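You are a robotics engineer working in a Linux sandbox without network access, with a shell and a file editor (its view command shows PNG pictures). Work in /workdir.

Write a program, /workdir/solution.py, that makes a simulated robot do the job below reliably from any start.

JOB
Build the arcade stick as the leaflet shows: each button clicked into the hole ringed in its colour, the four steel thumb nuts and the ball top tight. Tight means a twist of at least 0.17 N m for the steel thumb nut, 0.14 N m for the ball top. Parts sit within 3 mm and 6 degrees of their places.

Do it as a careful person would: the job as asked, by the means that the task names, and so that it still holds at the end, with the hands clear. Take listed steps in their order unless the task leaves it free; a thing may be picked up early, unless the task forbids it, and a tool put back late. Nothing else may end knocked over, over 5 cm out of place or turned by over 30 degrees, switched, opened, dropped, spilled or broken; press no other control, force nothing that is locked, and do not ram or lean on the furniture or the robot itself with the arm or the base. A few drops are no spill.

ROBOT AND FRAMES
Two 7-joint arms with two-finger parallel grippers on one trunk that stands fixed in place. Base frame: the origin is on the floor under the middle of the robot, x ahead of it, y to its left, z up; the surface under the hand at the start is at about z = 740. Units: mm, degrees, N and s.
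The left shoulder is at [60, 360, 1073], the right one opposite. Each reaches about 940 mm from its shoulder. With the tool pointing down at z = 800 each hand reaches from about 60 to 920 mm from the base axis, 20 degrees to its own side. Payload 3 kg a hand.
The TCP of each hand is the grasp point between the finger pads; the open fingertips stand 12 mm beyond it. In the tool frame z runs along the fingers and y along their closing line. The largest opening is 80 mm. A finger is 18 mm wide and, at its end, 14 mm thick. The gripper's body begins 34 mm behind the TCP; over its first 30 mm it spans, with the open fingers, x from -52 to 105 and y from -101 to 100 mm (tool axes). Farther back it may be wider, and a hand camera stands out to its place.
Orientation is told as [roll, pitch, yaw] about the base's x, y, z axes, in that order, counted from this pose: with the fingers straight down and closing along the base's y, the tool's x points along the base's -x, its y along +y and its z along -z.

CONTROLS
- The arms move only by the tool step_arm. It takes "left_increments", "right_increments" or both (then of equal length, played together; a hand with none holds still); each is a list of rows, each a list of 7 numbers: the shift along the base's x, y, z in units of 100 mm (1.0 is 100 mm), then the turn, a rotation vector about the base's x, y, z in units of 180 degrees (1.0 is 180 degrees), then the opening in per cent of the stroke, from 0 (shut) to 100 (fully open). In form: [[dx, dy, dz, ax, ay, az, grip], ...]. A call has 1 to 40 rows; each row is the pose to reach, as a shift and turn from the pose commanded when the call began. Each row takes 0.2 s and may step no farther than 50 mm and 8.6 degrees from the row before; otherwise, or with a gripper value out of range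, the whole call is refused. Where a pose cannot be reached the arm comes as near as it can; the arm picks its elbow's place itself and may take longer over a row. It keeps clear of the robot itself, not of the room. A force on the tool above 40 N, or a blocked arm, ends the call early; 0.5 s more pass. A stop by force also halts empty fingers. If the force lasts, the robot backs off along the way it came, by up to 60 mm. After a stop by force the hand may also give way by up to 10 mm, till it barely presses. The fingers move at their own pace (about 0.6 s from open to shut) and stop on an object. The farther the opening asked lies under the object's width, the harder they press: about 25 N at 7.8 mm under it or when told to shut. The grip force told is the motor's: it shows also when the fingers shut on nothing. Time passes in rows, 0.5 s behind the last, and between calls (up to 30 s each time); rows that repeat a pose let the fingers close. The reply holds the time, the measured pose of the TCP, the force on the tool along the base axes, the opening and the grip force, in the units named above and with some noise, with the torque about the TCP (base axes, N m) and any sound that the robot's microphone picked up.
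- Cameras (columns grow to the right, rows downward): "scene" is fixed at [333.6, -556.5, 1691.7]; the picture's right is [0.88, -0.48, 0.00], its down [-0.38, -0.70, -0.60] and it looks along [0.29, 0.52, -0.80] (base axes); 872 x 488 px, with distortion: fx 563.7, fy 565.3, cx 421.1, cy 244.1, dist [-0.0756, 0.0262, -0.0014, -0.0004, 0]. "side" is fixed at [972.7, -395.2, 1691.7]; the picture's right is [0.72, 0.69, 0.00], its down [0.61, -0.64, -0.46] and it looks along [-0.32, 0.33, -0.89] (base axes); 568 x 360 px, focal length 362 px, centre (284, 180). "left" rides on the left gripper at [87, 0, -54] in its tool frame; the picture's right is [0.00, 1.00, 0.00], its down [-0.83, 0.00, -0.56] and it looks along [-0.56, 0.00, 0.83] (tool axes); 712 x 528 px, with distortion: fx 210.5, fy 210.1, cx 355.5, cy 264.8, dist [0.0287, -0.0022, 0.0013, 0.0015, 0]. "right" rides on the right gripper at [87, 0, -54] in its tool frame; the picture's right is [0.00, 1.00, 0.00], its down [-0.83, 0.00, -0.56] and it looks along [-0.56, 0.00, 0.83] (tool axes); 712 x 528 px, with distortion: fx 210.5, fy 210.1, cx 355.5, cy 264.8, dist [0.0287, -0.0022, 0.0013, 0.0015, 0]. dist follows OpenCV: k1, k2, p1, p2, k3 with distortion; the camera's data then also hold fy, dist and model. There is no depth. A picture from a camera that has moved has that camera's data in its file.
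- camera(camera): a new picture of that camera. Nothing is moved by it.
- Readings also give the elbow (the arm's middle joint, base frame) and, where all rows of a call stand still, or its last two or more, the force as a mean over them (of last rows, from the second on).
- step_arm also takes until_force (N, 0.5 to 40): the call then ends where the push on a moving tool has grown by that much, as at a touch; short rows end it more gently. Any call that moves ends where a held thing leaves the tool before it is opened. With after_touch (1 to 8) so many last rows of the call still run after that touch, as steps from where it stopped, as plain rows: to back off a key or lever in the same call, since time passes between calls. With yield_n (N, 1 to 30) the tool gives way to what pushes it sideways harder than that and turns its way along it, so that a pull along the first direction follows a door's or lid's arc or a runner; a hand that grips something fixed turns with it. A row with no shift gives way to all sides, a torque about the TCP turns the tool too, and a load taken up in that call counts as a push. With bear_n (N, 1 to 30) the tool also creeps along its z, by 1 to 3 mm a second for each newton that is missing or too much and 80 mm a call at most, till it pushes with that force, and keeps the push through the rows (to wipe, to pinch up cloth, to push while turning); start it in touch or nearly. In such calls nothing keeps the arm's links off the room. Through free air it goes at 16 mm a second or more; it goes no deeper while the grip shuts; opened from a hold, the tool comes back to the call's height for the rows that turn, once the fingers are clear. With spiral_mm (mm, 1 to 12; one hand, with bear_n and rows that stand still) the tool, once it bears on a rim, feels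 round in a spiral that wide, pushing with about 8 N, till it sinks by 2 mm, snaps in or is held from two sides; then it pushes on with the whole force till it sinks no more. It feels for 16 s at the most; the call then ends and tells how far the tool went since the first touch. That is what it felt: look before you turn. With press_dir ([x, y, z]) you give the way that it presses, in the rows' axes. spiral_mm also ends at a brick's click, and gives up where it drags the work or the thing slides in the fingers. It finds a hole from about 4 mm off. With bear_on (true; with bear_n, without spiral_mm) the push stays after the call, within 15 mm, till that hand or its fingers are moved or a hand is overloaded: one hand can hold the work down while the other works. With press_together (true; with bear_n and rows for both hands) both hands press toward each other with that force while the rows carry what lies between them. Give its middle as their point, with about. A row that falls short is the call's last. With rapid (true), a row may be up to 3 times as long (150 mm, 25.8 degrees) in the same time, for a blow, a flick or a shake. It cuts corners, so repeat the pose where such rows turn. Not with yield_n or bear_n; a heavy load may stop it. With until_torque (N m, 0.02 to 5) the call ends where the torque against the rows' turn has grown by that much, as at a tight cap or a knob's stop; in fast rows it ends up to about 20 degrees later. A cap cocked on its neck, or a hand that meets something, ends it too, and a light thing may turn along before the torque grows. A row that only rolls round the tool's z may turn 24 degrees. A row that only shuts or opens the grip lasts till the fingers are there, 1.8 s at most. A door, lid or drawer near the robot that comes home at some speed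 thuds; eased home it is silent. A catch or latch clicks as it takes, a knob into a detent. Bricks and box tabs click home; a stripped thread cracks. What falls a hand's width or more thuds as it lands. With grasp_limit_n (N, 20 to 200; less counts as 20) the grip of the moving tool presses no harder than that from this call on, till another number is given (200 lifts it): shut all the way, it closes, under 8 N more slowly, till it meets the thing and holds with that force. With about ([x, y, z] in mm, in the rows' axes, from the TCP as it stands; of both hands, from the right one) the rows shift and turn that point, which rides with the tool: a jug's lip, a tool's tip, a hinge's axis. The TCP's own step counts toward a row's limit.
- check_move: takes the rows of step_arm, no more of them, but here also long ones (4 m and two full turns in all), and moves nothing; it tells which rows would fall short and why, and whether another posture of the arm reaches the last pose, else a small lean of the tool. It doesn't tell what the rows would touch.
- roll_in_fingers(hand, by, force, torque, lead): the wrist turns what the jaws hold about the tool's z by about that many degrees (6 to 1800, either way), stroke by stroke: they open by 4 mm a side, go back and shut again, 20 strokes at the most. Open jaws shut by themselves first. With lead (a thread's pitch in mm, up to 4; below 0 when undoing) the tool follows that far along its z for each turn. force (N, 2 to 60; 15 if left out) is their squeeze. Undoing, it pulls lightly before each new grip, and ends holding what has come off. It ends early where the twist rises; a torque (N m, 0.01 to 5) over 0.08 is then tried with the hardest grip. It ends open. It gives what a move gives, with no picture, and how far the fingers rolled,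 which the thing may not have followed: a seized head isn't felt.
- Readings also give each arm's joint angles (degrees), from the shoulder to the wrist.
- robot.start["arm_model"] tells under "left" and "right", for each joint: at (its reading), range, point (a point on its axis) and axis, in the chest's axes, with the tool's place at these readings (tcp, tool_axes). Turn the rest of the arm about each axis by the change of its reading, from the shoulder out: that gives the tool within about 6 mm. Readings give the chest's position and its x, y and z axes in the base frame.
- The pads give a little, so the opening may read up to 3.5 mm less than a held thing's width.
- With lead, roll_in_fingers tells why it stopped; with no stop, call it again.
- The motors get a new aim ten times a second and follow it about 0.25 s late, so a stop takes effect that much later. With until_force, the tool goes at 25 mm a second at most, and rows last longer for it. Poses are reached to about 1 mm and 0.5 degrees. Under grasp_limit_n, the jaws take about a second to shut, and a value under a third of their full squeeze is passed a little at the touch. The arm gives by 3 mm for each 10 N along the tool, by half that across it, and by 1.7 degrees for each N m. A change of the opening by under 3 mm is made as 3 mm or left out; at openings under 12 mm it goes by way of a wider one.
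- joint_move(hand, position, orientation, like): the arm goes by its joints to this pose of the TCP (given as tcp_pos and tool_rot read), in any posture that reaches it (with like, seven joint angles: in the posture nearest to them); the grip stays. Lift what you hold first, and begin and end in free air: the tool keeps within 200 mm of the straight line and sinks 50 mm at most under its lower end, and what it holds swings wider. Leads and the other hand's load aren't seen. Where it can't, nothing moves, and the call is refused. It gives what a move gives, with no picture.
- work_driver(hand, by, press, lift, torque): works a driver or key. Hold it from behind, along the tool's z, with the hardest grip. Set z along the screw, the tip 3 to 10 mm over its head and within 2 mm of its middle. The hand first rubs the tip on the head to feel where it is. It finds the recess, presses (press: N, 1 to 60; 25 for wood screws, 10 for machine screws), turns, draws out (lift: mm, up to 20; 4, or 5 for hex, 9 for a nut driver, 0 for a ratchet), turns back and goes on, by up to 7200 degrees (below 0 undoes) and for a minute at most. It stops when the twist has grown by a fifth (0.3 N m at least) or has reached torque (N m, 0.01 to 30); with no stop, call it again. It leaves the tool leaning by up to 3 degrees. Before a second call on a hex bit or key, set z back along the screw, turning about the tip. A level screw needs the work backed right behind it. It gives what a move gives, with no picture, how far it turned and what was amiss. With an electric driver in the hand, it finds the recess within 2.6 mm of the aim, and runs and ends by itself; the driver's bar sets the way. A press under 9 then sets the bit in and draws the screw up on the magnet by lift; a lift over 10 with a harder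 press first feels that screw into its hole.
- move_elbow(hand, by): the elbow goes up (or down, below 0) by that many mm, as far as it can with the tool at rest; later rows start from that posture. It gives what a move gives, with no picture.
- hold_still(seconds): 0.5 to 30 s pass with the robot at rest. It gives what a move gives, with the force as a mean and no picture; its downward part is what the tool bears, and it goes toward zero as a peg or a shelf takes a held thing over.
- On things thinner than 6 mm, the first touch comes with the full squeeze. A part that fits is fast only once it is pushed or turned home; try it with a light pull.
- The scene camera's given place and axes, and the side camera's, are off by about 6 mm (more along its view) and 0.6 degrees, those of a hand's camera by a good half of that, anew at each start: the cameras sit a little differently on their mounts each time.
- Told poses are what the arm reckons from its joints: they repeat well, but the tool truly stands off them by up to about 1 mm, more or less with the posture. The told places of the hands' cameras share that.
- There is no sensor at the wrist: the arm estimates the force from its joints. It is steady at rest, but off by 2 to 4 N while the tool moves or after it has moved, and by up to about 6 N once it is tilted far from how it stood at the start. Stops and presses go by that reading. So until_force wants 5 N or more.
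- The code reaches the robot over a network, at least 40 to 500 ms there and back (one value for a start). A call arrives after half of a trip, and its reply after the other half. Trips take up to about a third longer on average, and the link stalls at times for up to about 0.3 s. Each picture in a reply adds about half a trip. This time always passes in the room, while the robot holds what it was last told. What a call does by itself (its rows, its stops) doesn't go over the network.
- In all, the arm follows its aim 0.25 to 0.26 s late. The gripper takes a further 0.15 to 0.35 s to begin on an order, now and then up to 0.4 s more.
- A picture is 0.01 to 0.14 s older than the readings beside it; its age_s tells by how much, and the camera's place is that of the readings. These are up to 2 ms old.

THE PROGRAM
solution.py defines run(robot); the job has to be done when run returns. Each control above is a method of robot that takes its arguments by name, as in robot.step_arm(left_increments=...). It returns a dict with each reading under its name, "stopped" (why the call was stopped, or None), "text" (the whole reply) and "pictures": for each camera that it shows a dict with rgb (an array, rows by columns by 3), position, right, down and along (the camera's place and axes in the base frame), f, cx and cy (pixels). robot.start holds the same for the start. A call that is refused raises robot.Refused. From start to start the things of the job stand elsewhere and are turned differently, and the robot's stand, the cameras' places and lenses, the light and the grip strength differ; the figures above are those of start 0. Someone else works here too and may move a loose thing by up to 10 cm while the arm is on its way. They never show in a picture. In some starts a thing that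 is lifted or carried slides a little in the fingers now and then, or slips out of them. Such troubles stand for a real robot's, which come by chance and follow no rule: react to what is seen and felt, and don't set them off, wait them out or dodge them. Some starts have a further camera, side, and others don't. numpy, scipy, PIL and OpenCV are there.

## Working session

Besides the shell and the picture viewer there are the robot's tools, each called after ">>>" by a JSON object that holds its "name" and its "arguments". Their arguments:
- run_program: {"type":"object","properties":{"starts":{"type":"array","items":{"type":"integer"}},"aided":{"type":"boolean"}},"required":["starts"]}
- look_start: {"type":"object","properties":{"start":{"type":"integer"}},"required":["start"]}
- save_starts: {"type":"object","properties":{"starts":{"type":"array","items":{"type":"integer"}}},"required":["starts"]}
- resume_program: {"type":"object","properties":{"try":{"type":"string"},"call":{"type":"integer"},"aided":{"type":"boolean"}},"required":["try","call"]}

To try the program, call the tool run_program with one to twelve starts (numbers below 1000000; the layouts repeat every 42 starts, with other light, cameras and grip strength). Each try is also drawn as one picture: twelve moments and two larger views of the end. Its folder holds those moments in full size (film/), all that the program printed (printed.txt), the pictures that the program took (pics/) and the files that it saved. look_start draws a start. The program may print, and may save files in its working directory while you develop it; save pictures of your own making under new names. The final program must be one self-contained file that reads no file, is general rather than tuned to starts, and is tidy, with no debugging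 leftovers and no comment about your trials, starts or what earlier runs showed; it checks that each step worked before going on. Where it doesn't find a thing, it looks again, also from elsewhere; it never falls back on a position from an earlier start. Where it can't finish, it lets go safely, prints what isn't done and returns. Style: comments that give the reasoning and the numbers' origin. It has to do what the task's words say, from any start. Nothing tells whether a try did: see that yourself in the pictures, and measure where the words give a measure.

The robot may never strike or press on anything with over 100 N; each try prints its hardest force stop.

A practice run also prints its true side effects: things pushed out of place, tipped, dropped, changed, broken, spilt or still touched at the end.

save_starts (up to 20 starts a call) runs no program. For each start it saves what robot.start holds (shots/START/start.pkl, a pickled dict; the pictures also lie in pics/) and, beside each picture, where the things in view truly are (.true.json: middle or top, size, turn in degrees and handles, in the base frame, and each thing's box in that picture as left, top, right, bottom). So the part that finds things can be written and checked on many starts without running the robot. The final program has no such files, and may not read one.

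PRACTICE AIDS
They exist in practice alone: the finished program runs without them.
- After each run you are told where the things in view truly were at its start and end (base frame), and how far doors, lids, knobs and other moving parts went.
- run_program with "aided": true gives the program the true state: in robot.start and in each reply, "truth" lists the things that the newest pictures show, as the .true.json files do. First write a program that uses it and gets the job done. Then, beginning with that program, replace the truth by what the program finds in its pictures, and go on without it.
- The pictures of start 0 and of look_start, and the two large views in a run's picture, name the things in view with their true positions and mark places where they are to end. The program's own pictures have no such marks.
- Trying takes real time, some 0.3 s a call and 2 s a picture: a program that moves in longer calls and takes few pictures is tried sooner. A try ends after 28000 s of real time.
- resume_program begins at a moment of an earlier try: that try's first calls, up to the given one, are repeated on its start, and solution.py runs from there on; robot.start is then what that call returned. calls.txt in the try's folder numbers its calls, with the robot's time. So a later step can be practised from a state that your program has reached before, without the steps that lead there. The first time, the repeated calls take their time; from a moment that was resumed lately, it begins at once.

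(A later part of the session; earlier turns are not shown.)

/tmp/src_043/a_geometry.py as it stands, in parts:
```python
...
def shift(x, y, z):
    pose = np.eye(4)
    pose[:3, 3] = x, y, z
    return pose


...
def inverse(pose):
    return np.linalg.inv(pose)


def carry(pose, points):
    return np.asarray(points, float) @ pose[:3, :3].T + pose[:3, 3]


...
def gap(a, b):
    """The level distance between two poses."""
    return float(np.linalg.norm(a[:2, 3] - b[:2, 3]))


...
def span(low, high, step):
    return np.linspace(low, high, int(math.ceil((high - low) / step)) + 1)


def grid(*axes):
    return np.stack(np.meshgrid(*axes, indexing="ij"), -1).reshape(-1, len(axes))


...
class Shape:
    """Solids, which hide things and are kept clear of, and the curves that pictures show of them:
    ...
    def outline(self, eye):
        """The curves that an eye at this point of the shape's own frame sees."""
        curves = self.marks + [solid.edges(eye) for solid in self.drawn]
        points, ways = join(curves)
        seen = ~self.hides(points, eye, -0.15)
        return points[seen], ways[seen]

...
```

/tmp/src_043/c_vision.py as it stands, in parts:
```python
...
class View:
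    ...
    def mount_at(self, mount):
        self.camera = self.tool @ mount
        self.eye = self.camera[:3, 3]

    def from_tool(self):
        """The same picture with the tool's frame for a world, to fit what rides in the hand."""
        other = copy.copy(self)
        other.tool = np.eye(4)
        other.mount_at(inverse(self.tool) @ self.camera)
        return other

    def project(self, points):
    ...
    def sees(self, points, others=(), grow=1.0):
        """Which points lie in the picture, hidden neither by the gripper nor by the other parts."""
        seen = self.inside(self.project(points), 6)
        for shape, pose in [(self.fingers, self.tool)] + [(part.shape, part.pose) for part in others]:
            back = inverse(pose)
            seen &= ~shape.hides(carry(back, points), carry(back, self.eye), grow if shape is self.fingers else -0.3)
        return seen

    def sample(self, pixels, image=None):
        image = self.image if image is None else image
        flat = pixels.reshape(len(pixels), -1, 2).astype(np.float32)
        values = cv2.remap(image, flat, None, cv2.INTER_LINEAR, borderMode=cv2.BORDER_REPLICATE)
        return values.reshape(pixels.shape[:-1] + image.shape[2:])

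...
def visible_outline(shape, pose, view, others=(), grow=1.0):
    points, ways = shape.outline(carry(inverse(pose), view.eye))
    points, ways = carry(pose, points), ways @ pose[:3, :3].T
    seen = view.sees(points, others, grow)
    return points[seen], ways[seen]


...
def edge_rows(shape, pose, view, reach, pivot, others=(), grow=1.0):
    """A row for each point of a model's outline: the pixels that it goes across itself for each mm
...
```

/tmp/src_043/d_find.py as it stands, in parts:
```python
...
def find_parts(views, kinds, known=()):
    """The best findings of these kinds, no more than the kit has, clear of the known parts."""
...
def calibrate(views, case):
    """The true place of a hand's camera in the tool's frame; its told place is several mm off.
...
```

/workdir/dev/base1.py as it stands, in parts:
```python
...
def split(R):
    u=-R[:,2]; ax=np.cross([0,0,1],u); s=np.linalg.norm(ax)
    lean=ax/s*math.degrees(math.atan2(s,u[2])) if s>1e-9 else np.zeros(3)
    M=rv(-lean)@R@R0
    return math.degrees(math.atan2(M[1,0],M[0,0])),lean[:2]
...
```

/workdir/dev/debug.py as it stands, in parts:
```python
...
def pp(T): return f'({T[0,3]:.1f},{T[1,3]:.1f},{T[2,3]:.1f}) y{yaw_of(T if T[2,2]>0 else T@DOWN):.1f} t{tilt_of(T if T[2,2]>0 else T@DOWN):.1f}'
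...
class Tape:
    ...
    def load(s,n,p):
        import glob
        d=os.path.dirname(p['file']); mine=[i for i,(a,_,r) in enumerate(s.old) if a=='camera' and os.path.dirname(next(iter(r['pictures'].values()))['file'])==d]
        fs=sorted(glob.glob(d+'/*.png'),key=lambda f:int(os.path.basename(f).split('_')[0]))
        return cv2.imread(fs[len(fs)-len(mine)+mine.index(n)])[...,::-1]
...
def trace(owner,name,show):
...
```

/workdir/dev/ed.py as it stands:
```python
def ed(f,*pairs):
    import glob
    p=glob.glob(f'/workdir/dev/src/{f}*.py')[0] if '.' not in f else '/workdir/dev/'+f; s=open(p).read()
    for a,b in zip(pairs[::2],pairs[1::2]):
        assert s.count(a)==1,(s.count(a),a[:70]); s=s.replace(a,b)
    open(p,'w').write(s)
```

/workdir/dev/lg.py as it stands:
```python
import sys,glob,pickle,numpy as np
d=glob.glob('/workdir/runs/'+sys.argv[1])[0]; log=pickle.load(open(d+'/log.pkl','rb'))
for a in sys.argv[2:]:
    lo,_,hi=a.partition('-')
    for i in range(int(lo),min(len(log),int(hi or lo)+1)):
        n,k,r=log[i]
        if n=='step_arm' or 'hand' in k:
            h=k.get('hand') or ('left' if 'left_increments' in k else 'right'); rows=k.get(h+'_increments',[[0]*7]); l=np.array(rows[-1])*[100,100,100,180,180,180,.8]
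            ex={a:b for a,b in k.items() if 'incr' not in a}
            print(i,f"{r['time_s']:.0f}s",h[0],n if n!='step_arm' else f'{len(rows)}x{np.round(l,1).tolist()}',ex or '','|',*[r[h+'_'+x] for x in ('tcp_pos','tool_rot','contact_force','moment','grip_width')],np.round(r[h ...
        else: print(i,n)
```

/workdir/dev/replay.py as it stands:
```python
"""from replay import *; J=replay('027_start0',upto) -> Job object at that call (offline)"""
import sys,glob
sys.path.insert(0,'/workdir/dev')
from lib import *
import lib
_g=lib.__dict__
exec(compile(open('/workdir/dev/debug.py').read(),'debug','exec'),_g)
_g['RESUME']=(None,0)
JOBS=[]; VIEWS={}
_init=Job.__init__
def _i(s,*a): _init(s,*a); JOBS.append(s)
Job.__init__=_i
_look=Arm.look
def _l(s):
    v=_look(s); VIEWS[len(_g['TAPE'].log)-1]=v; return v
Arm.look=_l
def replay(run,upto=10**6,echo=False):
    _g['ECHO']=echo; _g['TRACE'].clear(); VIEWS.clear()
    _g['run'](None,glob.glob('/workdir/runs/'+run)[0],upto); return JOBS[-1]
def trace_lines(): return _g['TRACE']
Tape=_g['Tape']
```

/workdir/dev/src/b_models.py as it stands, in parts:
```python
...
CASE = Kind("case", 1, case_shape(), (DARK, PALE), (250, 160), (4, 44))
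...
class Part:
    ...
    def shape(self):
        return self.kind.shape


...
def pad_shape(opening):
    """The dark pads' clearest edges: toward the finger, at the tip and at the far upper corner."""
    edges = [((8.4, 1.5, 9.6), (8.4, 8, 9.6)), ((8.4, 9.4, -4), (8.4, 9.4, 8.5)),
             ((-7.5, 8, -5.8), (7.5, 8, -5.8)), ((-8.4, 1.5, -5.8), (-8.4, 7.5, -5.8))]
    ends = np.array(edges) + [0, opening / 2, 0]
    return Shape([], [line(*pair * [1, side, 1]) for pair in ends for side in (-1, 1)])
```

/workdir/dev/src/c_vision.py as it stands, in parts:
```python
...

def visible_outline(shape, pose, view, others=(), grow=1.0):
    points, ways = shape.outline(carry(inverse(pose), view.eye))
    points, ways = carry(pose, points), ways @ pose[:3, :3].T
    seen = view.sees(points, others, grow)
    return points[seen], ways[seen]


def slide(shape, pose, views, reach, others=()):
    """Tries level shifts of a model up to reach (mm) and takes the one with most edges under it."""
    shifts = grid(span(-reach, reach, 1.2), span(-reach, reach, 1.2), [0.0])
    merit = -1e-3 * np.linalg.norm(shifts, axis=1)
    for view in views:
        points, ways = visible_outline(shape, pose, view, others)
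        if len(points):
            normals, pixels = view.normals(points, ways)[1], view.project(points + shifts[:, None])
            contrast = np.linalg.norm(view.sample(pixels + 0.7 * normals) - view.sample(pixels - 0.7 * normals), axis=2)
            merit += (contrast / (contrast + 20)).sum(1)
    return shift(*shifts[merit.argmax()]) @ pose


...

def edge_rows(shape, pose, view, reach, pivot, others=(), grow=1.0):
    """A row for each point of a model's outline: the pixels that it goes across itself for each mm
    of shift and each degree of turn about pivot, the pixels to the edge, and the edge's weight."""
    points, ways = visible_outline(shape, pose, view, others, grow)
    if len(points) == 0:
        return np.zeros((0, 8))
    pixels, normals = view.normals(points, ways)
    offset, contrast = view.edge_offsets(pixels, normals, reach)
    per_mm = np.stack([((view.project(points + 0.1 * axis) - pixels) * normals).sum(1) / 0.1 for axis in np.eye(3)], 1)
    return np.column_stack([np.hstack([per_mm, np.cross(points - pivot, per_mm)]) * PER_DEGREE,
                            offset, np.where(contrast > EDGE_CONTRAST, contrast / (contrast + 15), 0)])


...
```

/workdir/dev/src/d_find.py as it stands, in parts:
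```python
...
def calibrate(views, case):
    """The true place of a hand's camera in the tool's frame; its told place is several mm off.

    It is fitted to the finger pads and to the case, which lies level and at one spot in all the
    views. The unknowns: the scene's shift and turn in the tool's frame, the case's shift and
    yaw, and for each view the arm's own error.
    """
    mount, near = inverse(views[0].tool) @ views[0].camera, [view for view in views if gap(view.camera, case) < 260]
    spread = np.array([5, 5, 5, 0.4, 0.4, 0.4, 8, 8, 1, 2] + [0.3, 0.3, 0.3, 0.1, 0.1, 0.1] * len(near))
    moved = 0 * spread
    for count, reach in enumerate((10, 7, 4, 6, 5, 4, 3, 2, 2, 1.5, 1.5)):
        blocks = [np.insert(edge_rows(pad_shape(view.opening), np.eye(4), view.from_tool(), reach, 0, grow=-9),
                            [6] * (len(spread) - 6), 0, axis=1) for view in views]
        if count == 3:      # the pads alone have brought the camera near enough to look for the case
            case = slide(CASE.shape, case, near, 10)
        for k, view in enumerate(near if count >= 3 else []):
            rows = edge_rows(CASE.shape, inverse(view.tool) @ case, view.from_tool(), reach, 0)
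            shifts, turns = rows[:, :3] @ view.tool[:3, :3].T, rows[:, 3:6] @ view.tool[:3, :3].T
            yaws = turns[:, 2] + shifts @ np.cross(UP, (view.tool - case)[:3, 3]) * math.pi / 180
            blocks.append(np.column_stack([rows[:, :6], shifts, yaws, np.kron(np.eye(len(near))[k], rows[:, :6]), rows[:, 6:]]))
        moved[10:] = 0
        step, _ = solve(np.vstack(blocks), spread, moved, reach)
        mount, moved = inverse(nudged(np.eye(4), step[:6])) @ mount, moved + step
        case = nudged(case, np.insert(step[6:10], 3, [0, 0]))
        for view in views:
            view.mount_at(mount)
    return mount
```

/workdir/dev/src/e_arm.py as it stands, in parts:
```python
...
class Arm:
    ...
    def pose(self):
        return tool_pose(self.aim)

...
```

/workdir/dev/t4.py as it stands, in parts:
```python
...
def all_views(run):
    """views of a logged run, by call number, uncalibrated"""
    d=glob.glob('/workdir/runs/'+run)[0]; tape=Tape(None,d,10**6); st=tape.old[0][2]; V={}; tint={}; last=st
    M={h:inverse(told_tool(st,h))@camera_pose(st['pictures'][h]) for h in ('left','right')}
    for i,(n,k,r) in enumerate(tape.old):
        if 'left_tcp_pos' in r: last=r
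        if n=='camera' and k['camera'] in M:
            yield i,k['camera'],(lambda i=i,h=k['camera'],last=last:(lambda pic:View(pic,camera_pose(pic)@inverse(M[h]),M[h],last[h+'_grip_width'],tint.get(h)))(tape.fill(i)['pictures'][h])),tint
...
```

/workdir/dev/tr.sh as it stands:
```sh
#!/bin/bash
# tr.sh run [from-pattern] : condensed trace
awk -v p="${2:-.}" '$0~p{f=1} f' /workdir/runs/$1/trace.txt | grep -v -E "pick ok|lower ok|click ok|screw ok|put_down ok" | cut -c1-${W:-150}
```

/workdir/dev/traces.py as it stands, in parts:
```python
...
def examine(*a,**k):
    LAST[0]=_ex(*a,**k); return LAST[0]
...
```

View /workdir/pics/m.png

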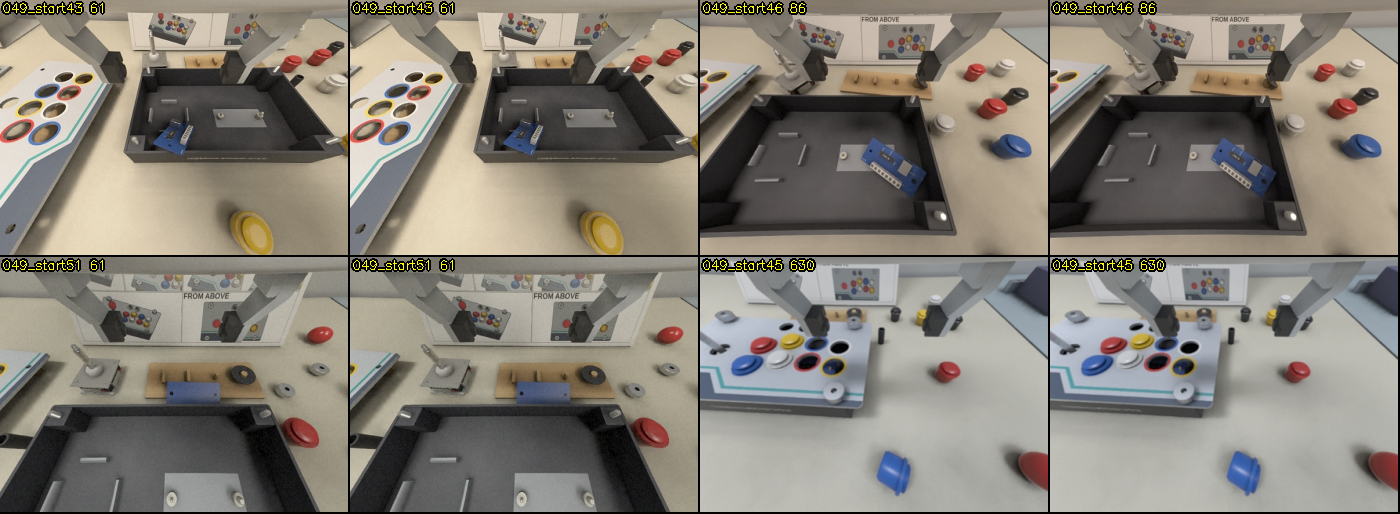

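```bash
cd /workdir/dev; python3 - <<'E'
from ed import ed
ed('c','''def visible_outline(shape, pose, view, others=(), grow=1.0):
    points, ways = shape.outline(carry(inverse(pose), view.eye))
    points, ways = carry(pose, points), ways @ pose[:3, :3].T
    seen = view.sees(points, others, grow)
    return points[seen], ways[seen]


def slide(shape, pose, views, reach, others=()):
    """Tries level shifts of a model up to reach (mm) and takes the one with most edges under it."""
    shifts = grid(span(-reach, reach, 1.2), span(-reach, reach, 1.2), [0.0])
    merit = -1e-3 * np.linalg.norm(shifts, axis=1)
    for view in views:
        points, ways = visible_outline(shape, pose, view, others)
        if len(points):
            normals, pixels = view.normals(points, ways)[1], view.project(points + shifts[:, None])
            contrast = np.linalg.norm(view.sample(pixels + 0.7 * normals) - view.sample(pixels - 0.7 * normals), axis=2)
            merit += (contrast / (contrast + 20)).sum(1)
    return shift(*shifts[merit.argmax()]) @ pose
''','''def visible_outline(shape, pose, view, others=()):
    points, ways = shape.outline(carry(inverse(pose), view.eye))
    points, ways = carry(pose, points), ways @ pose[:3, :3].T
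    seen = view.sees(points, others)
    return points[seen], ways[seen]


def edge_strengths(shape, pose, view, shifts, others=(), across=0.7):
    """For each shift of a model and each point of its outline, from 0 to 1, how much the picture changes across it."""
    points, ways = visible_outline(shape, pose, view, others)
    if len(points) == 0:
        return np.zeros((len(shifts), 0))
    aside, pixels = across * view.normals(points, ways)[1], view.project(points + shifts[:, None])
    contrast = np.linalg.norm(view.sample(pixels + aside) - view.sample(pixels - aside), axis=2)
    return contrast / (contrast + 20)


def slide(shape, pose, views, reach, others=()):
    """Tries level shifts of a model up to reach (mm) and takes the one with most edges under it."""
    shifts = grid(span(-reach, reach, 1.2), span(-reach, reach, 1.2), [0.0])
    merit = sum(edge_strengths(shape, pose, view, shifts, others).sum(1) for view in views)
    return shift(*shifts[np.argmax(merit - 1e-3 * np.linalg.norm(shifts, axis=1))]) @ pose
''','def edge_rows(shape, pose, view, reach, pivot, others=(), grow=1.0):','def edge_rows(shape, pose, view, reach, pivot, others=()):',
'    points, ways = visible_outline(shape, pose, view, others, grow)\n','    points, ways = visible_outline(shape, pose, view, others)\n')
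ed('d','''    mount, near = inverse(views[0].tool) @ views[0].camera, [view for view in views if gap(view.camera, case) < 260]
''','''    def pads(view):
        bare = view.from_tool()
        bare.fingers = Shape([])
        return pad_shape(view.opening), np.eye(4), bare

    # The fingers have several edges side by side, so all shifts are tried before any is refined.
    shifts = grid(*[span(-12, 12, 1)] * 3)
    best = sum(edge_strengths(*pads(view), shifts, across=1.2).sum(1) for view in views).argmax()
    mount = shift(*-shifts[best]) @ inverse(views[0].tool) @ views[0].camera
    for view in views:
        view.mount_at(mount)
    near = [view for view in views if gap(view.camera, case) < 260]
    case = slide(CASE.shape, case, near, 16)
''','''    for count, reach in enumerate((10, 7, 4, 6, 5, 4, 3, 2, 2, 1.5, 1.5)):
        blocks = [np.insert(edge_rows(pad_shape(view.opening), np.eye(4), view.from_tool(), reach, 0, grow=-9),
                            [6] * (len(spread) - 6), 0, axis=1) for view in views]
        if count == 3:      # the pads alone have brought the camera near enough to look for the case
            case = slide(CASE.shape, case, near, 10)
        for k, view in enumerate(near if count >= 3 else []):
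''','''    for reach in (6, 5, 4, 3, 2, 2, 1.5, 1.5):
        blocks = [np.insert(edge_rows(*pads(view), reach, 0), [6] * (len(spread) - 6), 0, axis=1) for view in views]
        for k, view in enumerate(near):
''','spread = np.array([5, 5, 5, 0.4','spread = np.array([3, 3, 3, 0.4')
E
cat > t20.py <<'E'
from t4 import *
import re
for run in '034_start1 034_start13 034_start18 034_start20 034_start4 034_start41 039_start2 039_start6 039_start8 049_start43 049_start44 049_start45 049_start46 049_start47 049_start48 049_start50 049_start51'.split():
    V=[]
    for i,h,f,tint in itertools.islice(all_views(run),18):
        v=f(); tint[h]=v.table_tint; v.hand=h; v.call=i; V.append(v)
    case=find_parts(V[:2],[CASE])[0]
    m=[np.array(x.split(),float) for x in re.findall(r'\[([^\]]*)\]',[l for l in open(f'/workdir/runs/{run}/trace.txt') if 'survey case' in l][0])]
    o=[]
    for hand in ('right','left'):
        W=[v for v in V if v.hand==hand][-9 if hand=='right' else -7:]; W=W[-3:]+W[:-3]
        o.append(calibrate(W,case.pose)[:3,3]-m[0 if hand=='right' else 2])
    c=examine(CASE,case.pose,V[2:]); print(run,pp(case.pose),*o,pp(c.pose),round(c.score,2))
E
python3 t20.py
```

```text
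034_start1 (593.4,104.3,739.8) yaw -89.8 tilt 0.0 [-0.  0. -0.] [-0.01  0.   -0.  ] (595.4,100.9,739.9) yaw -90.0 tilt 0.1 0.78
034_start13 (592.1,50.6,740.1) yaw -89.6 tilt 0.1 [0. 0. 0.] [-0.   -0.01 -0.  ] (594.9,51.2,739.8) yaw -89.9 tilt 0.1 0.71
034_start18 (651.2,101.4,740.4) yaw -90.1 tilt 0.1 [-0.  0.  0.] [-0.01  0.   -0.01] (645.2,101.0,740.1) yaw -90.0 tilt 0.1 0.71
034_start20 (643.4,-100.0,740.4) yaw -90.2 tilt 0.0 [-0.01 -0.01 -0.  ] [-0.01 -0.   -0.  ] (645.6,-99.9,740.6) yaw -90.0 tilt 0.1 0.75
034_start4 (594.0,101.5,738.1) yaw -89.9 tilt 0.0 [0.01 0.02 0.  ] [-0.    0.01 -0.  ] (594.9,100.5,740.1) yaw -90.0 tilt 0.2 0.67
034_start41 (589.0,-1.2,739.2) yaw -89.9 tilt 0.0 [ 0.01 -0.   -0.01] [0.   0.01 0.  ] (595.6,0.6,740.2) yaw -90.0 tilt 0.1 0.7
039_start2 (595.2,98.2,738.1) yaw -90.1 tilt 0.1 [ 0.01 -0.   -0.  ] [ 0.    0.01 -0.01] (595.1,100.8,739.7) yaw -90.0 tilt 0.1 0.69
039_start6 (591.8,-2.8,743.0) yaw -90.0 tilt 0.0 [-0.01  0.   -0.  ] [0.   0.03 0.01] (594.9,0.7,739.5) yaw -90.0 tilt 0.1 0.74
039_start8 (592.1,0.1,742.6) yaw -89.8 tilt 0.1 [-0. -0.  0.] [0.   0.   0.01] (595.7,0.7,739.8) yaw -89.9 tilt 0.1 0.74
049_start43 (599.0,104.1,742.0) yaw -90.1 tilt 0.2 [-0.    0.01 -0.  ] [ 0.  0. -0.] (595.2,100.4,740.5) yaw -89.9 tilt 0.1 0.77
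049_start44 (593.6,97.1,739.1) yaw -89.8 tilt 0.0 [-0.01 -0.01 -0.  ] [-0.01  0.   -0.01] (595.0,100.6,739.9) yaw -89.9 tilt 0.1 0.75
049_start45 (593.9,48.1,739.2) yaw -89.7 tilt 0.1 [-0.01 -0.   -0.01] [-0.01  0.01 -0.01] (595.2,50.0,740.3) yaw -89.9 tilt 0.2 0.7
049_start46 (597.5,100.4,739.4) yaw -89.6 tilt 0.0 [0.   0.   0.01] [ 0. -0.  0.] (595.1,100.1,739.9) yaw -90.0 tilt 0.1 0.71
049_start47 (641.3,0.4,739.9) yaw -90.5 tilt 0.0 [0.01 0.01 0.  ] [-0.01 -0.    0.01] (645.5,0.5,739.9) yaw -90.0 tilt 0.1 0.73
049_start48 (592.7,7.3,742.5) yaw -90.1 tilt 0.0 [-9.23 -6.68  5.65] [-0.   -0.02  0.02] (594.8,0.3,739.9) yaw -89.8 tilt 0.2 0.7
049_start50 (598.8,1.9,739.6) yaw -90.0 tilt 0.1 [-0.   -0.01  0.01] [0.   0.   0.01] (595.7,0.3,740.4) yaw -89.9 tilt 0.1 0.78
049_start51 (596.6,102.4,740.9) yaw -89.9 tilt 0.0 [-0.  0. -0.] [-0.01 -0.01 -0.  ] (595.2,100.3,740.3) yaw -90.0 tilt 0.1 0.78
```

```bash
cd /workdir/dev; for s in 44 45 47 50; do echo == $s; grep -E "start_thread|TROUBLE|feels_twist" /workdir/runs/049_start$s/trace.txt | grep -v -E "mount TROUBLE|pick TROUBLE" | cut -c1-150; done
```

```text
== 44
141 267s start_thread TROUBLE the thumb nut does not find its stud
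167 324s start_thread [-2.58  0.72  6.27] F[-2.  -0.6  1.6] ['uch: [-2.3, 0.3, -0.3]']
192 415s feels_twist True ['fingers rolled: 22.0', 'strokes: 2']
214 456s start_thread [ 0.29 -0.35  5.93] F[-1.  -0.6  0.4] ['ouch: [-0.1, 0.0, 0.0]']
239 544s feels_twist True ['fingers rolled: 2.0', 'strokes: 2']
264 591s start_thread [-0.4   0.55  6.45] F[-0.2  0.2  3.9] ['uch: [-0.2, -0.2, 0.0]']
289 680s feels_twist True ['fingers rolled: 21.0', 'strokes: 2']
312 722s start_thread [-0.6   0.14  6.25] F[ 1.4 -1.1  2.6] ['touch: [0.2, 0.0, 0.0]']
337 812s feels_twist True ['fingers rolled: 22.0', 'strokes: 2']
725 1429s start_thread [0.16 0.35 5.35] F[-0.8 -0.1  4.7] []
753 1532s feels_twist True ['fingers rolled: 1.0', 'strokes: 2']
== 45
173 370s start_thread [-2.35 -1.21  5.9 ] F[-3.6 -0.7  1.1] ['ch: [-1.6, -0.6, -0.3]']
213 513s feels_twist True ['fingers rolled: 2.0', 'strokes: 2']
237 565s start_thread [-0.19 -0.24  5.28] F[0.7 0.9 1.3] ['ouch: [0.0, 0.1, -0.3]']
277 707s feels_twist True ['fingers rolled: 2.0', 'strokes: 2']
299 751s start_thread [-0.13 -0.32  6.06] F[-0.4  0.5  2.8] ['ch: [-0.1, -0.1, -0.1]']
339 892s feels_twist True ['fingers rolled: 2.0', 'strokes: 2']
424 1081s start_thread TROUBLE the thumb nut does not find its stud
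450 1142s start_thread [-2.62  0.27  5.96] F[0.9 0.7 0.5] ['ch: [-2.0, -0.1, -0.1]']
490 1281s feels_twist True ['fingers rolled: 1.0', 'strokes: 2']
== 47
365 736s put_down TROUBLE the board has slipped out of the fingers
423 845s put_down TROUBLE the board has slipped out of the fingers
564 1100s start_thread [-0.58  0.21  5.61] F[-1.7 -2.2  0.1] ['ch: [-0.4, -0.2, -0.4]']
604 1231s feels_twist True ['fingers rolled: 2.0', 'strokes: 2']
705 1454s start_thread [-0.97 -0.08  5.52] F[-1.8  0.3  0. ] ['uch: [-0.9, 0.5, -0.2]']
745 1588s feels_twist True ['fingers rolled: 31.0', 'strokes: 2']
769 1634s start_thread [0.56 0.16 6.03] F[0.1 0.1 1.4] ['ouch: [0.0, 0.0, -0.2]']
809 1767s feels_twist True ['fingers rolled: 2.0', 'strokes: 2']
831 1810s start_thread [-0.62  0.11  5.33] F[-2.2 -0.8 -1. ] ['ch: [-0.5, -0.5, -0.4]']
871 1943s feels_twist True ['fingers rolled: 2.0', 'strokes: 2']
1229 2539s start_thread [0.41 0.51 6.76] F[-0.1  2.1  6.3] []
1257 2639s feels_twist True ['fingers rolled: 1.0', 'strokes: 2']
== 50
161 274s start_thread TROUBLE the thumb nut does not find its stud
187 322s start_thread [-1.73  1.27  5.75] F[ 1.3 -1.2  0.1] ['uch: [-2.2, 1.8, -1.1]']
212 408s feels_twist True ['fingers rolled: 2.0', 'strokes: 2']
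235 455s start_thread [-1.84 -0.49  6.61] F[ 1.5  1.3 -1.1] ['uch: [-2.6, -0.3, 0.3]']
260 539s feels_twist True ['fingers rolled: 2.0', 'strokes: 2']
287 585s start_thread [ 0.42 -0.44  6.53] F[ 0.6  1.2 -1. ] ['touch: [0.0, 0.0, 0.0]']
312 668s feels_twist True ['fingers rolled: 2.0', 'strokes: 2']
337 704s start_thread TROUBLE the thumb nut does not find its stud
408 826s start_thread [-0.56 -0.95  7.29] F[ 0.7  0.6 -0.3] ['ch: [-0.3, -1.4, -1.1]']
433 914s feels_twist True ['fingers rolled: 2.0', 'strokes: 2']
840 1498s start_thread [ 0.18 -0.38  7.08] F[-1.8 -2.2  5.3] []
868 1595s feels_twist True ['fingers rolled: 2.0', 'strokes: 2']
```

```bash
cd /workdir/dev; python3 - <<'E'
import pickle
for s,cs in ((44,(141,167)),(45,(424,450)),(50,(161,187,337))):
    log=pickle.load(open(f'/workdir/runs/049_start{s}/log.pkl','rb'))
    for c in cs:
        h='left' if 'left_increments' in log[c][1] else 'right'
        print(s,c,h,log[c-1][2][h+'_tcp_pos'],log[c-1][2][h+'_contact_force'],'->',log[c][2][h+'_tcp_pos'],log[c][2][h+'_contact_force'],round(log[c][2]['time_s']-log[c-1][2]['time_s'],1),log[c][2]['stopped'][:110],[x for x in log[c][2]['text'].split('\n') if 'first touch' in x])
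E
for a in "44 134 145" "45 417 425" "50 154 162" "50 330 338"; do set -- $a; awk -v a=$2 -v b=$3 '$1>=a&&$1<=b' /workdir/runs/049_start$1/trace.txt | cut -c1-120; done; grep -h " locate " /workdir/runs/049_start44/trace.txt | sed -n 6,16p
```

```text
136 244s check_held [-0.12  0.13 13.17] [   0.4    -0.6  -149.84] 0.60 w21.2
136 244s locate (595.3,100.8,740.0) y-89.7 t0.0
138 247s check_held [-0.14  0.15 13.3 ] [   0.4    -0.6  -149.84] 0.75 w21.2
141 267s start_thread TROUBLE the thumb nut does not find its stud
141 267s mount TROUBLE the thumb nut does not find its stud
418 1055s check_held [-0.44 -0.04 13.73] [  0.06  -0.31 -75.31] 0.78 w21.1
418 1055s locate (593.3,47.7,740.2) y-90.2 t0.0
420 1058s check_held [-0.44 -0.04 13.55] [  0.06  -0.31 -75.31] 0.70 w21.1
424 1081s start_thread TROUBLE the thumb nut does not find its stud
424 1081s mount TROUBLE the thumb nut does not find its stud
155 251s check_held [ 0.06  0.02 12.76] [   0.53   -0.52 -119.87] 0.60 w21.2
155 251s locate (596.2,-0.3,740.3) y-90.0 t0.0
157 254s check_held [ 0.06  0.01 12.81] [   0.53   -0.52 -119.87] 0.62 w21.2
161 274s start_thread TROUBLE the thumb nut does not find its stud
161 274s mount TROUBLE the thumb nut does not find its stud
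330 694s check_held [ 0.44  0.07 12.95] [-0.4   0.01 89.94] 0.76 w21.0
330 694s locate (590.7,1.7,739.8) y-88.0 t0.0
331 696s lift_elbow [  -3.   27.   22.  123.  -18.   33. -185.]
333 698s check_held [ 0.43  0.08 13.17] [-0.4   0.01 89.94] 0.78 w21.0
337 704s STOP step_arm stopped in row 3 (right hand): the force on the tool passed its limit at 40 N (the readings are f
337 704s start_thread TROUBLE the thumb nut does not find its stud
337 704s mount TROUBLE the thumb nut does not find its stud
122 216s locate (595.0,100.1,740.1) y-89.7 t0.0
136 244s locate (595.3,100.8,740.0) y-89.7 t0.0
161 306s locate (594.0,101.6,739.8) y-89.4 t0.0
195 419s locate (592.0,102.0,739.8) y-89.2 t0.0
208 442s locate (592.2,101.7,740.0) y-89.1 t0.0
242 548s locate (592.0,102.2,740.0) y-89.2 t0.0
257 576s locate (592.4,100.2,739.4) y-89.4 t0.0
292 684s locate (591.7,98.7,739.4) y-89.5 t0.0
306 710s locate (591.9,98.9,740.1) y-89.5 t0.0
340 815s locate (591.8,97.3,740.4) y-89.7 t0.0
354 840s locate (590.9,98.5,740.1) y-89.7 t0.0Traceback (most recent call last):
  File "<stdin>", line 6, in <module>
TypeError: 'NoneType' object is not subscriptable
```

```bash
cd /workdir/dev; python3 - <<'E'
import pickle
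for s,cs in ((44,(141,167)),(45,(424,450)),(50,(161,187,337))):
    log=pickle.load(open(f'/workdir/runs/049_start{s}/log.pkl','rb'))
    for c in cs:
        h='left' if 'left_increments' in log[c][1] else 'right'
        print(s,c,h,log[c-1][2][h+'_tcp_pos'],log[c-1][2][h+'_contact_force'],'->',log[c][2][h+'_tcp_pos'],log[c][2][h+'_contact_force'],round(log[c][2]['time_s']-log[c-1][2]['time_s'],1),(log[c][2]['stopped'] or '')[:90],[x[-60:] for x in log[c][2]['text'].split('\n') if 'first touch' in x or 'note' in x], log[c][2][h+'_joint angles'])
print(log[161][2]['text'])
E
python3 lg.py 049_start50 333-337 | cut -c1-230
```

```text
44 141 left [527.7, 212.1, 813.3] [-1.0, -2.3, 0.0] -> [527.5, 214.9, 809.2] [-0.4, 7.1, 7.8] 17.5  ['the left tool went since the first touch: [0.1, 2.6, -0.3]'] [34.1, 20.5, -14.9, 138.5, 16.0, 22.4, 89.2]
44 167 left [525.7, 212.6, 811.2] [-1.6, -0.8, 0.7] -> [523.3, 213.0, 808.1] [-2.0, -0.6, 1.6] 11.3 stopped in row 3 (left hand): it sank and bears again, or is held from two sides; the comm ['the left tool went since the first touch: [-2.3, 0.3, -0.3]'] [33.8, 20.3, -14.3, 138.9, 13.9, 22.5, 94.6]
45 424 left [660.0, -64.7, 814.0] [0.6, 1.1, -0.3] -> [651.8, -65.4, 809.3] [1.8, 7.7, 8.0] 17.8  ['the left tool went since the first touch: [-7.7, -0.8, -0.4]'] [55.1, 55.0, -25.9, 79.0, 27.1, 52.3, 91.1]
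45 450 left [648.3, -68.5, 812.9] [0.5, -0.4, 0.3] -> [645.5, -67.9, 809.3] [0.9, 0.7, 0.5] 12.3 stopped in row 3 (left hand): it sank and bears again, or is held from two sides; the comm ['the left tool went since the first touch: [-2.0, -0.1, -0.1]'] [54.5, 53.7, -24.0, 80.5, 24.5, 51.1, 90.6]
50 161 left [529.8, 111.2, 812.7] [-0.3, -0.3, -0.9] -> [529.2, 112.1, 809.3] [5.7, -2.2, 4.4] 17.4  ['the left tool went since the first touch: [-0.1, 0.5, -0.2]'] [36.2, 24.2, -7.7, 130.6, 9.9, 25.6, 94.6]
50 187 left [526.2, 112.6, 812.7] [0.3, -0.1, -0.9] -> [524.0, 114.1, 808.6] [1.3, -1.2, 0.1] 7.7 stopped in row 3 (left hand): it sank and bears again, or is held from two sides; the comm ['the left tool went since the first touch: [-2.2, 1.8, -1.1]'] [36.0, 23.7, -7.3, 131.8, 8.3, 24.7, 99.9]
50 337 right [660.7, -108.1, 813.2] [0.7, 1.2, -0.3] -> [659.7, -110.4, 810.3] [-2.0, -2.2, -0.6] 3.5 stopped in row 3 (right hand): the force on the tool passed its limit at 40 N (the reading ['he right tool went since the first touch: [-2.1, -2.6, -1.2]'] [2.9, 40.8, 21.0, 103.2, -20.8, 39.8, -182.4]
time_s: 274.4
left_tcp_pos: [529.2, 112.1, 809.3]
left_tool_rot: [0.1, 1.1, 74.2]
left_contact_force: [5.7, -2.2, 4.4]
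left_mean force: [-0.01, 0.94, 7.78]
left_moment: [-0.01, 0.18, -0.12]
left_grip_width: 21.0
left_finger_force: 42.9
left_joint angles: [36.2, 24.2, -7.7, 130.6, 9.9, 25.6, 94.6]
left_elbow: [231.1, 247.9, 1328.0]
right_tcp_pos: [329.7, -560.1, 1080.0]
right_tool_rot: [0.2, -0.2, 0.1]
right_contact_force: [0.9, 0.2, 0.6]
right_mean force: [0.95, 0.31, 0.34]
right_moment: [-0.01, 0.02, 0.1]
right_grip_width: 79.0
right_finger_force: 0.0
right_joint angles: [-33.3, -39.4, -3.1, 153.6, -1.9, 65.7, -35.0]
right_elbow: [-57.0, -289.1, 1370.0]
left joints allow a turn about the tool's z of: [350.0, -60.0]
the left tool went since the first touch: [-0.1, 0.5, -0.2]
chest position: [-0.2, -0.1, 1073.0]
chest axes: [[1.0, 0.0, 0.0], [0.0, 1.0, 0.0], [0.0, 0.0, 1.0]]
333 camera
334 699s r 2x[0.0, 0.0, -15.8, -0.0, 0.0, 0.0, 0.0]  | [660.8, -108.2, 815.8] [-0.2, 0.2, -142.2] [1.0, 1.4, -0.5] [-0.17, 0.16, 0.02] 21.0 [3, 40, 21, 103, -20, 40, -182] 
335 700s r 2x[0.0, 0.0, -2.5, -0.0, -0.0, -0.0, 0.0]  | [660.7, -108.1, 813.1] [-0.2, 0.2, -142.1] [0.8, 1.1, -0.3] [-0.19, 0.18, 0.09] 21.0 [3, 41, 21, 103, -21, 40, -182] 
336 701s r 2x[0.4, -0.1, 0.0, -0.0, -0.0, -0.0, 0.0]  | [660.7, -108.1, 813.2] [-0.2, 0.2, -142.2] [0.7, 1.2, -0.3] [-0.21, 0.17, 0.09] 21.0 [3, 41, 21, 103, -21, 40, -182] 
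337 704s r 3x[0.0, 0.0, 0.0, -0.0, -0.0, -0.0, 0.0] {'bear_n': 8, 'spiral_mm': 4} | [659.7, -110.4, 810.3] [-0.3, 0.2, -142.2] [-2.0, -2.2, -0.6] [-0.04, 0.1, 0.09] 20.8 [3, 41, 21, 103, -21, 40, -182] hand): the force on the tool
```

```bash
cd /workdir/dev; W=140 ./tr.sh 049_start47 | sed -n 3,42p; grep -h seated /workdir/runs/049*/trace.txt | awk '{print $4, $(NF-4), $(NF-5)}' | head -0; grep -h seated /workdir/runs/049*/trace.txt | python3 -c "
import sys,re,collections
D=collections.defaultdict(list)
for l in sys.stdin:
    m=re.match(r'\S+ \S+ seated (.*) (\S+) \[(.*)\] (\S+)',l); v=[float(x) for x in m[3].split()]; D[m[1]].append((float(m[2]),round((v[0]**2+v[1]**2)**.5,1)))
for k,v in D.items(): print(k,len(v),'found',sorted(a for a,b in v)[:3],max(a for a,b in v),'off',sorted(b for a,b in v)[-3:])"
```

```text
44 75s best_grasp board mounting=True none
45 75s best_grasp board mounting=False left cost 3.9 w43.4 at (781.4,19.5,771.0) y-0.1 t13.3 to (408.3,73.2,756.3) y-60.2 t12.7
48 109s follow (797.1,19.2,754.9) y-91.8 t0.7 0.95 True
50 112s follow (797.0,19.0,755.0) y-91.7 t0.5 0.85 True
53 117s touch left -0.9 (782.8,19.1,770.7) y-0.3 t13.1 F[-2.1 -0.4 -1. ]  
60 134s touch left 7.4 (408.8,72.8,756.0) y-60.2 t12.7 F[-0.3  0.6  0.3] stop 
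62 136s best_grasp board mounting=True left cost 1.8 w34.9 at (415.6,60.8,752.6) y-151.5 t0.0 to (640.5,-44.5,766.5) y-89.9 t0.1
65 142s follow (415.1,60.8,739.9) y-151.3 t0.0 0.93 True
67 146s follow (415.2,60.8,739.7) y-151.3 t0.2 0.86 True
70 152s touch left 0.2 (414.9,60.6,752.5) y-151.2 t0.4 F[-0.1 -1.  -0.8] stop 
71 154s pick TROUBLE the fingers read 6.3 mm on the board
71 154s mount TROUBLE the fingers read 6.3 mm on the board
72 156s recover done
75 163s best_grasp board mounting=True right cost 2.6 w34.9 at (415.1,60.8,752.3) y28.7 t0.2 to (640.5,-44.5,766.5) y90.1 t0.1
77 170s follow (415.2,60.8,739.7) y-151.3 t0.2 0.93 False
77 170s best_grasp board mounting=True none
78 170s best_grasp board mounting=False right cost 3.0 w32.3 at (400.7,39.0,756.3) y-151.6 t0.6 to (415.1,82.4,756.7) y88.4 t3.0
80 178s lift_elbow [ 21.  32.  28. 108. -22.  45.  32.]
82 184s follow (420.5,48.3,740.2) y-153.1 t3.6 0.83 True
84 187s follow (420.0,49.2,740.0) y-151.5 t0.6 0.93 True
87 193s touch left -0.2 (400.6,38.2,756.5) y-151.5 t0.6 F[ 1.5 -1.4 -0.1]  
91 198s lift_elbow [  27.   29.   20.  130.  -26.   23. -140.]
95 210s touch left 8.9 (415.6,83.4,757.6) y88.5 t3.1 F[1.4 0.7 0.4] stop 
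96 212s best_grasp board mounting=True none
97 212s best_grasp board mounting=False right cost 2.1 w34.1 at (416.3,75.6,755.3) y101.9 t2.4 to (415.6,75.2,755.3) y101.9 t2.4
100 221s follow (415.4,61.0,740.2) y88.4 t0.0 1.00 True
102 224s follow (415.4,61.1,740.2) y88.4 t0.3 0.93 True
105 230s touch left 0.3 (416.3,76.6,755.7) y102.0 t2.4 F[ 0.5 -0.7  0.4]  
112 243s touch left 8.5 (416.0,75.9,755.8) y102.0 t2.4 F[ 0.8  0.8 -0.9] stop 
113 245s best_grasp board mounting=True none
114 245s best_grasp board mounting=False right cost 2.0 w32.3 at (415.5,72.6,755.5) y88.9 t0.5 to (415.4,73.0,755.5) y88.9 t0.5
117 254s follow (415.7,60.5,740.1) y88.3 t0.0 0.94 True
119 257s follow (415.6,60.5,739.9) y88.2 t0.4 0.90 True
122 263s touch left -0.1 (415.4,74.1,755.3) y88.7 t0.3 F[-1.6 -0.2  1.5]  
129 276s touch left 8.0 (415.4,73.4,755.5) y88.7 t0.3 F[1.6 0.3 0.2] stop 
130 278s best_grasp board mounting=True none
131 278s best_grasp board mounting=False right cost 1.9 w32.2 at (416.1,71.3,755.6) y88.3 t0.4 to (415.4,72.2,755.6) y88.3 t0.4
134 287s follow (415.0,59.6,740.2) y88.1 t0.0 0.94 True
136 290s follow (415.1,59.8,740.4) y88.2 t0.6 0.90 True
139 295s touch left -0.6 (414.9,73.1,755.3) y88.3 t0.4 F[1.1 0.1 0.7]  
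board 5 found [0.69, 0.7, 0.76] 0.8 off [0.2, 0.3, 0.5]
lever 5 found [0.59, 0.73, 0.9] 0.96 off [0.6, 0.7, 1.2]
panel 5 found [0.96, 0.98, 0.98] 0.99 off [0.0, 0.0, 0.0]
thumb nut 17 found [0.52, 0.52, 0.52] 0.85 off [1.0, 1.1, 1.3]
red button 7 found [0.34, 0.35, 0.36] 0.46 off [1.5, 1.6, 1.6]
blue button 7 found [0.4, 0.42, 0.45] 0.51 off [0.3, 0.5, 1.6]
yellow button 7 found [0.42, 0.54, 0.55] 0.68 off [0.3, 0.4, 0.8]
white button 7 found [0.61, 0.63, 0.66] 0.77 off [0.4, 0.4, 0.5]
black button 6 found [0.78, 0.79, 0.83] 0.93 off [0.1, 0.1, 0.1]
sleeve 3 found [0.56, 0.71, 0.72] 0.72 off [0.1, 0.8, 1.6]
washer 3 found [0.8, 0.84, 0.92] 0.92 off [1.1, 1.2, 1.5]
ball top 3 found [0.42, 0.47, 0.53] 0.53 off [0.3, 0.6, 0.6]
```

```bash
cd /workdir/dev; cat t_plan.py; ls -t t*.py | head -30 | tr '\n' ' '; grep -l "best_grasp\|Planner" *.py; python3 lg.py 049_start47 53-54 68-71 | cut -c1-200
```

```text
import sys; sys.path.insert(0,'/workdir/dev')
from lib import *
C=pickle.load(open('/tmp/case.pkl','rb')); ims=[]
for s in map(int,sys.argv[1:]):
    V,M=loadviews(f'/workdir/runs/025_start{s}','cam')
    for h in ('right','left'):
        m=calibrate([v for v in V if v.hand==h],upright(*C[s][:2,3],740,yaw_of(C[s])))
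    V=V[:6]+V[7:8]+V[10:14]
    P=Plan(V); L=P.slice(0)
    cnt=np.stack([(L==k).sum(0) for k in range(7)]); im=PAL[np.where(cnt.max(0)>0,cnt.argmax(0),7)]
    ims.append(label(im[::-1,::-1].copy(),s))
save(tile(ims,1330))
t20.py t22.py t21.py t19.py traces.py t18.py t17.py t16.py t15.py t14.py t.py t5.py t_feas.py t13.py t4.py t12.py t11.py t10.py t9.py t8.py t7.py t6.py t3.py t2.py t_layout.py t_leaf.py t_plan.py t_find.py t13.py
t21.py
t_feas.py
traces.py
53 117s l 9x[3.9, -0.1, -16.5, 0.0, -0.0, -0.0, 53.0] {'until_force': 6.0} | [782.8, 19.1, 770.7] [-0.4, -13.1, -0.3] [-2.1, -0.4, -1.0] [-0.02, -0.33, 0.05] 52.8 [26, 65, 1, 65, -9, 39, 32] 
54 119s l 4x[0.0, 0.0, 0.0, 0.0, -0.0, -0.0, 0.0]  | [783.0, 19.3, 771.0] [-0.4, -13.1, -0.3] [-1.1, -0.2, -1.2] [0.04, -0.26, 0.06] 43.1 [26, 65, 1, 65, -9, 39, 32] 
68 147s l 2x[-0.0, 0.1, -0.2, -0.2, -0.1, 0.2, 46.0]  | [415.5, 61.5, 773.7] [0.0, -0.2, -151.6] [-0.4, 0.5, -0.3] [-0.05, -0.11, 0.06] 46.2 [-1, 29, 34, 139, -46, 22, -79] 
69 148s l 2x[-0.4, -0.6, 0.0, 0.0, -0.0, -0.0, 46.0]  | [414.8, 60.9, 773.7] [0.0, -0.2, -151.6] [-0.2, 0.6, -0.5] [0.02, -0.12, 0.07] 46.2 [-1, 29, 34, 139, -46, 22, -79] 
70 152s l 11x[0.0, -0.1, -21.1, 0.0, -0.0, -0.0, 46.0] {'until_force': 6.0} | [414.9, 60.6, 752.5] [0.4, -0.2, -151.2] [-0.1, -1.0, -0.8] [-0.04, -0.07, 0.11] 46.2 [2, 32, 30, 138, -50, 20, -75] hand)
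71 154s l 4x[0.0, 0.0, 0.0, -0.0, -0.0, -0.0, 0.0]  | [415.2, 60.7, 754.1] [0.4, -0.1, -151.6] [-0.1, -0.6, 3.9] [0.07, -0.06, 0.16] 6.3 [2, 32, 30, 138, -50, 20, -76] 
```

```bash
cd /workdir/dev; cat t_feas.py; cat t13.py
```

```text
from lib import *
LAY=pickle.load(open('/tmp/layouts.pkl','rb'))
class R:
    def check_move(s,**k): return {"text":"every row is in reach"}
NAMES={'lever unit':LEVER,'encoder board':BOARD,'shaft sleeve':SLEEVE,'dust washer':WASHER,'control panel':PANEL,'steel thumb nut':NUT,**{f'{n} arcade button':BUTTONS[c] for n,c in (('red',RED),('yellow',YELLOW),('blue',BLUE),('white',PALE))}}
def layout(s):
    r=R(); r.start=pickle.load(open(f'/workdir/shots/{s}/start.pkl','rb')); J=Job(r); L=LAY[s]
    cx,cy=L['case'][:2,3]; cx=595+50*round((cx-595)/50); cy=50*round(cy/50)
    ly=L['leaf'][1,3] if L['leaf'] is not None else cy-30
    if not -45<ly-cy<0: ly=cy-30
    J.built=[Part(CASE,upright(cx,cy,740,-90))]; J.fixtures=[Part(LEAFLET,shift(cx+226,ly,740)@turn(0,-65,0)@shift(150,0,0))]
    for t in truth(s):
        k=NAMES[t['name']]; p=Part(k,upright(*t['centre'][:2],t['foot_top_z'][0],t['yaw'] if k.size[1] else 0)); p.tilt=t['tilt']
        if k is BOARD:
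            p.pose[2,3]=t['centre'][2]
            tr=[q for n,q in L['small'] if n=='tray']; lo=t['foot_top_z'][0]
            ax={0:(1,0),4:(1,0),9:(1,0),10:(1,0),15:(1,0),30:(1,0)}.get(s,(1,0))
            p.pose=p.pose@turn(SIGN*t['tilt']*ax[0],SIGN*t['tilt']*ax[1],0)@shift(0,0,-6)
        J.loose.append(p)
    for n,pose in L['small']:
        k=next(k for k in KINDS if k.name==n); p=Part(k,upright(*pose[:2,3],740,yaw_of(pose)))
        if k is TRAY: J.fixtures.append(p)
        elif not any(gap(p.pose,q.pose)<15 for q in J.loose): J.loose.append(p)
    J.bare=np.ones((len(MAP_X),len(MAP_Y)),bool); J.bare[0]=0
    return J
SIGN=int(__import__("os").environ.get("SIGN",1))
FIRST=int(__import__("os").environ.get("FIRST",0))
ORDER=[BOARD,LEVER,PANEL,NUT,*BUTTONS.values(),SMALL_BUTTON,SLEEVE,WASHER,BALL]
if __name__=='__main__':
  for s in map(int,sys.argv[1:]) if sys.argv[1:] else range(42):
    J=layout(s); out=[]; t0=time.time(); c=J.built[0].pose
    for k in ORDER:
        for p in sorted([p for p in J.loose if p.kind is k],key=lambda p:p.pose[0,3]):
            P=Planner(J.arms,p,J.others(p),[]); g=min(P.grips(),key=lambda g:g.cost)
            if g.cost>=BARRED and not (FIRST and k is not BOARD):
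                t1=time.time(); g=J.best_grasp([p])
                out.append(f'{k.name[:6]}({p.pose[0,3]:.0f},{p.pose[1,3]:.0f}) '+(f'{g.cost:.0f}/w{g.width:.0f}/t{tilt_of(g.tool@DOWN):.0f}r{np.degrees(np.arcsin(g.tool[2,1])):.0f}/s{g.arm.stretch(g.tool):.0f}/j{g.arm.twist(g.tool):.0f}/room{room(g.tool,g.opening,P.obstacles):.0f}' if g else 'NONE')+f'[{time.time()-t1:.0f}s]')
            J.loose.remove(p)
            if k is LEVER: J.built.append(Part(LEVER,c@shift(*LEVER_HOLE,6)))
            if k is PANEL: J.built+=[Part(PANEL,c@shift(0,0,46))]+[Part(NUT,c@shift(*u,50)) for u in STUDS]; J.fixtures.append(Part(PANEL_REST,p.pose))
    print(s,c[:2,3],*out,f'{time.time()-t0:.0f}s',flush=True)
from t_feas import *
JOBS=pickle.load(open('/tmp/jobs.pkl','rb'))
def real(run):
    J=layout(int(run.split('start')[1])%42); K={k.name:k for k in KINDS+[LEAFLET]}; P=[Part(K[n],T) for n,T in JOBS[run][0]]; J.bare=JOBS[run][1]
    J.built=P[:1]; J.fixtures=[p for p in P if p.kind in (LEAFLET,TRAY)]; J.loose=[p for p in P[2:] if p.kind is not TRAY]; return J
def show(g,P): 
    g=dataclasses.replace(g,target=g.part.pose if g.target is None else g.target)
    return f'{g.cost:.1f}/w{g.width:.0f}/t{tilt_of(g.tool@DOWN):.0f}r{np.degrees(np.arcsin(g.tool[2,1])):.0f}/s{g.arm.stretch(g.tool):.0f}/j{g.arm.twist(g.tool):.0f}/room{room(g.tool,g.opening,P.obstacles):.0f}/flaw{pinch(carry(g.part.pose,g.part.shape.cloud),g.tool)[2]:.1f} {g.hold[:3,3].round()} way {P.has_way(g)}'
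if __name__=='__main__':
  for run in sys.argv[1:]:
    J=real(run) if 'start' in run else layout(int(run)); p=next(p for p in J.loose if p.kind is BOARD); P=Planner(J.arms,p,J.others(p),[]); G=sorted(P.pinches(),key=lambda g:g.cost)
    print(run,len(G),sum(g.cost<BARRED for g in G)); 
    for g in G[:1]+G[30:31]: print('   ',show(g,P))
```

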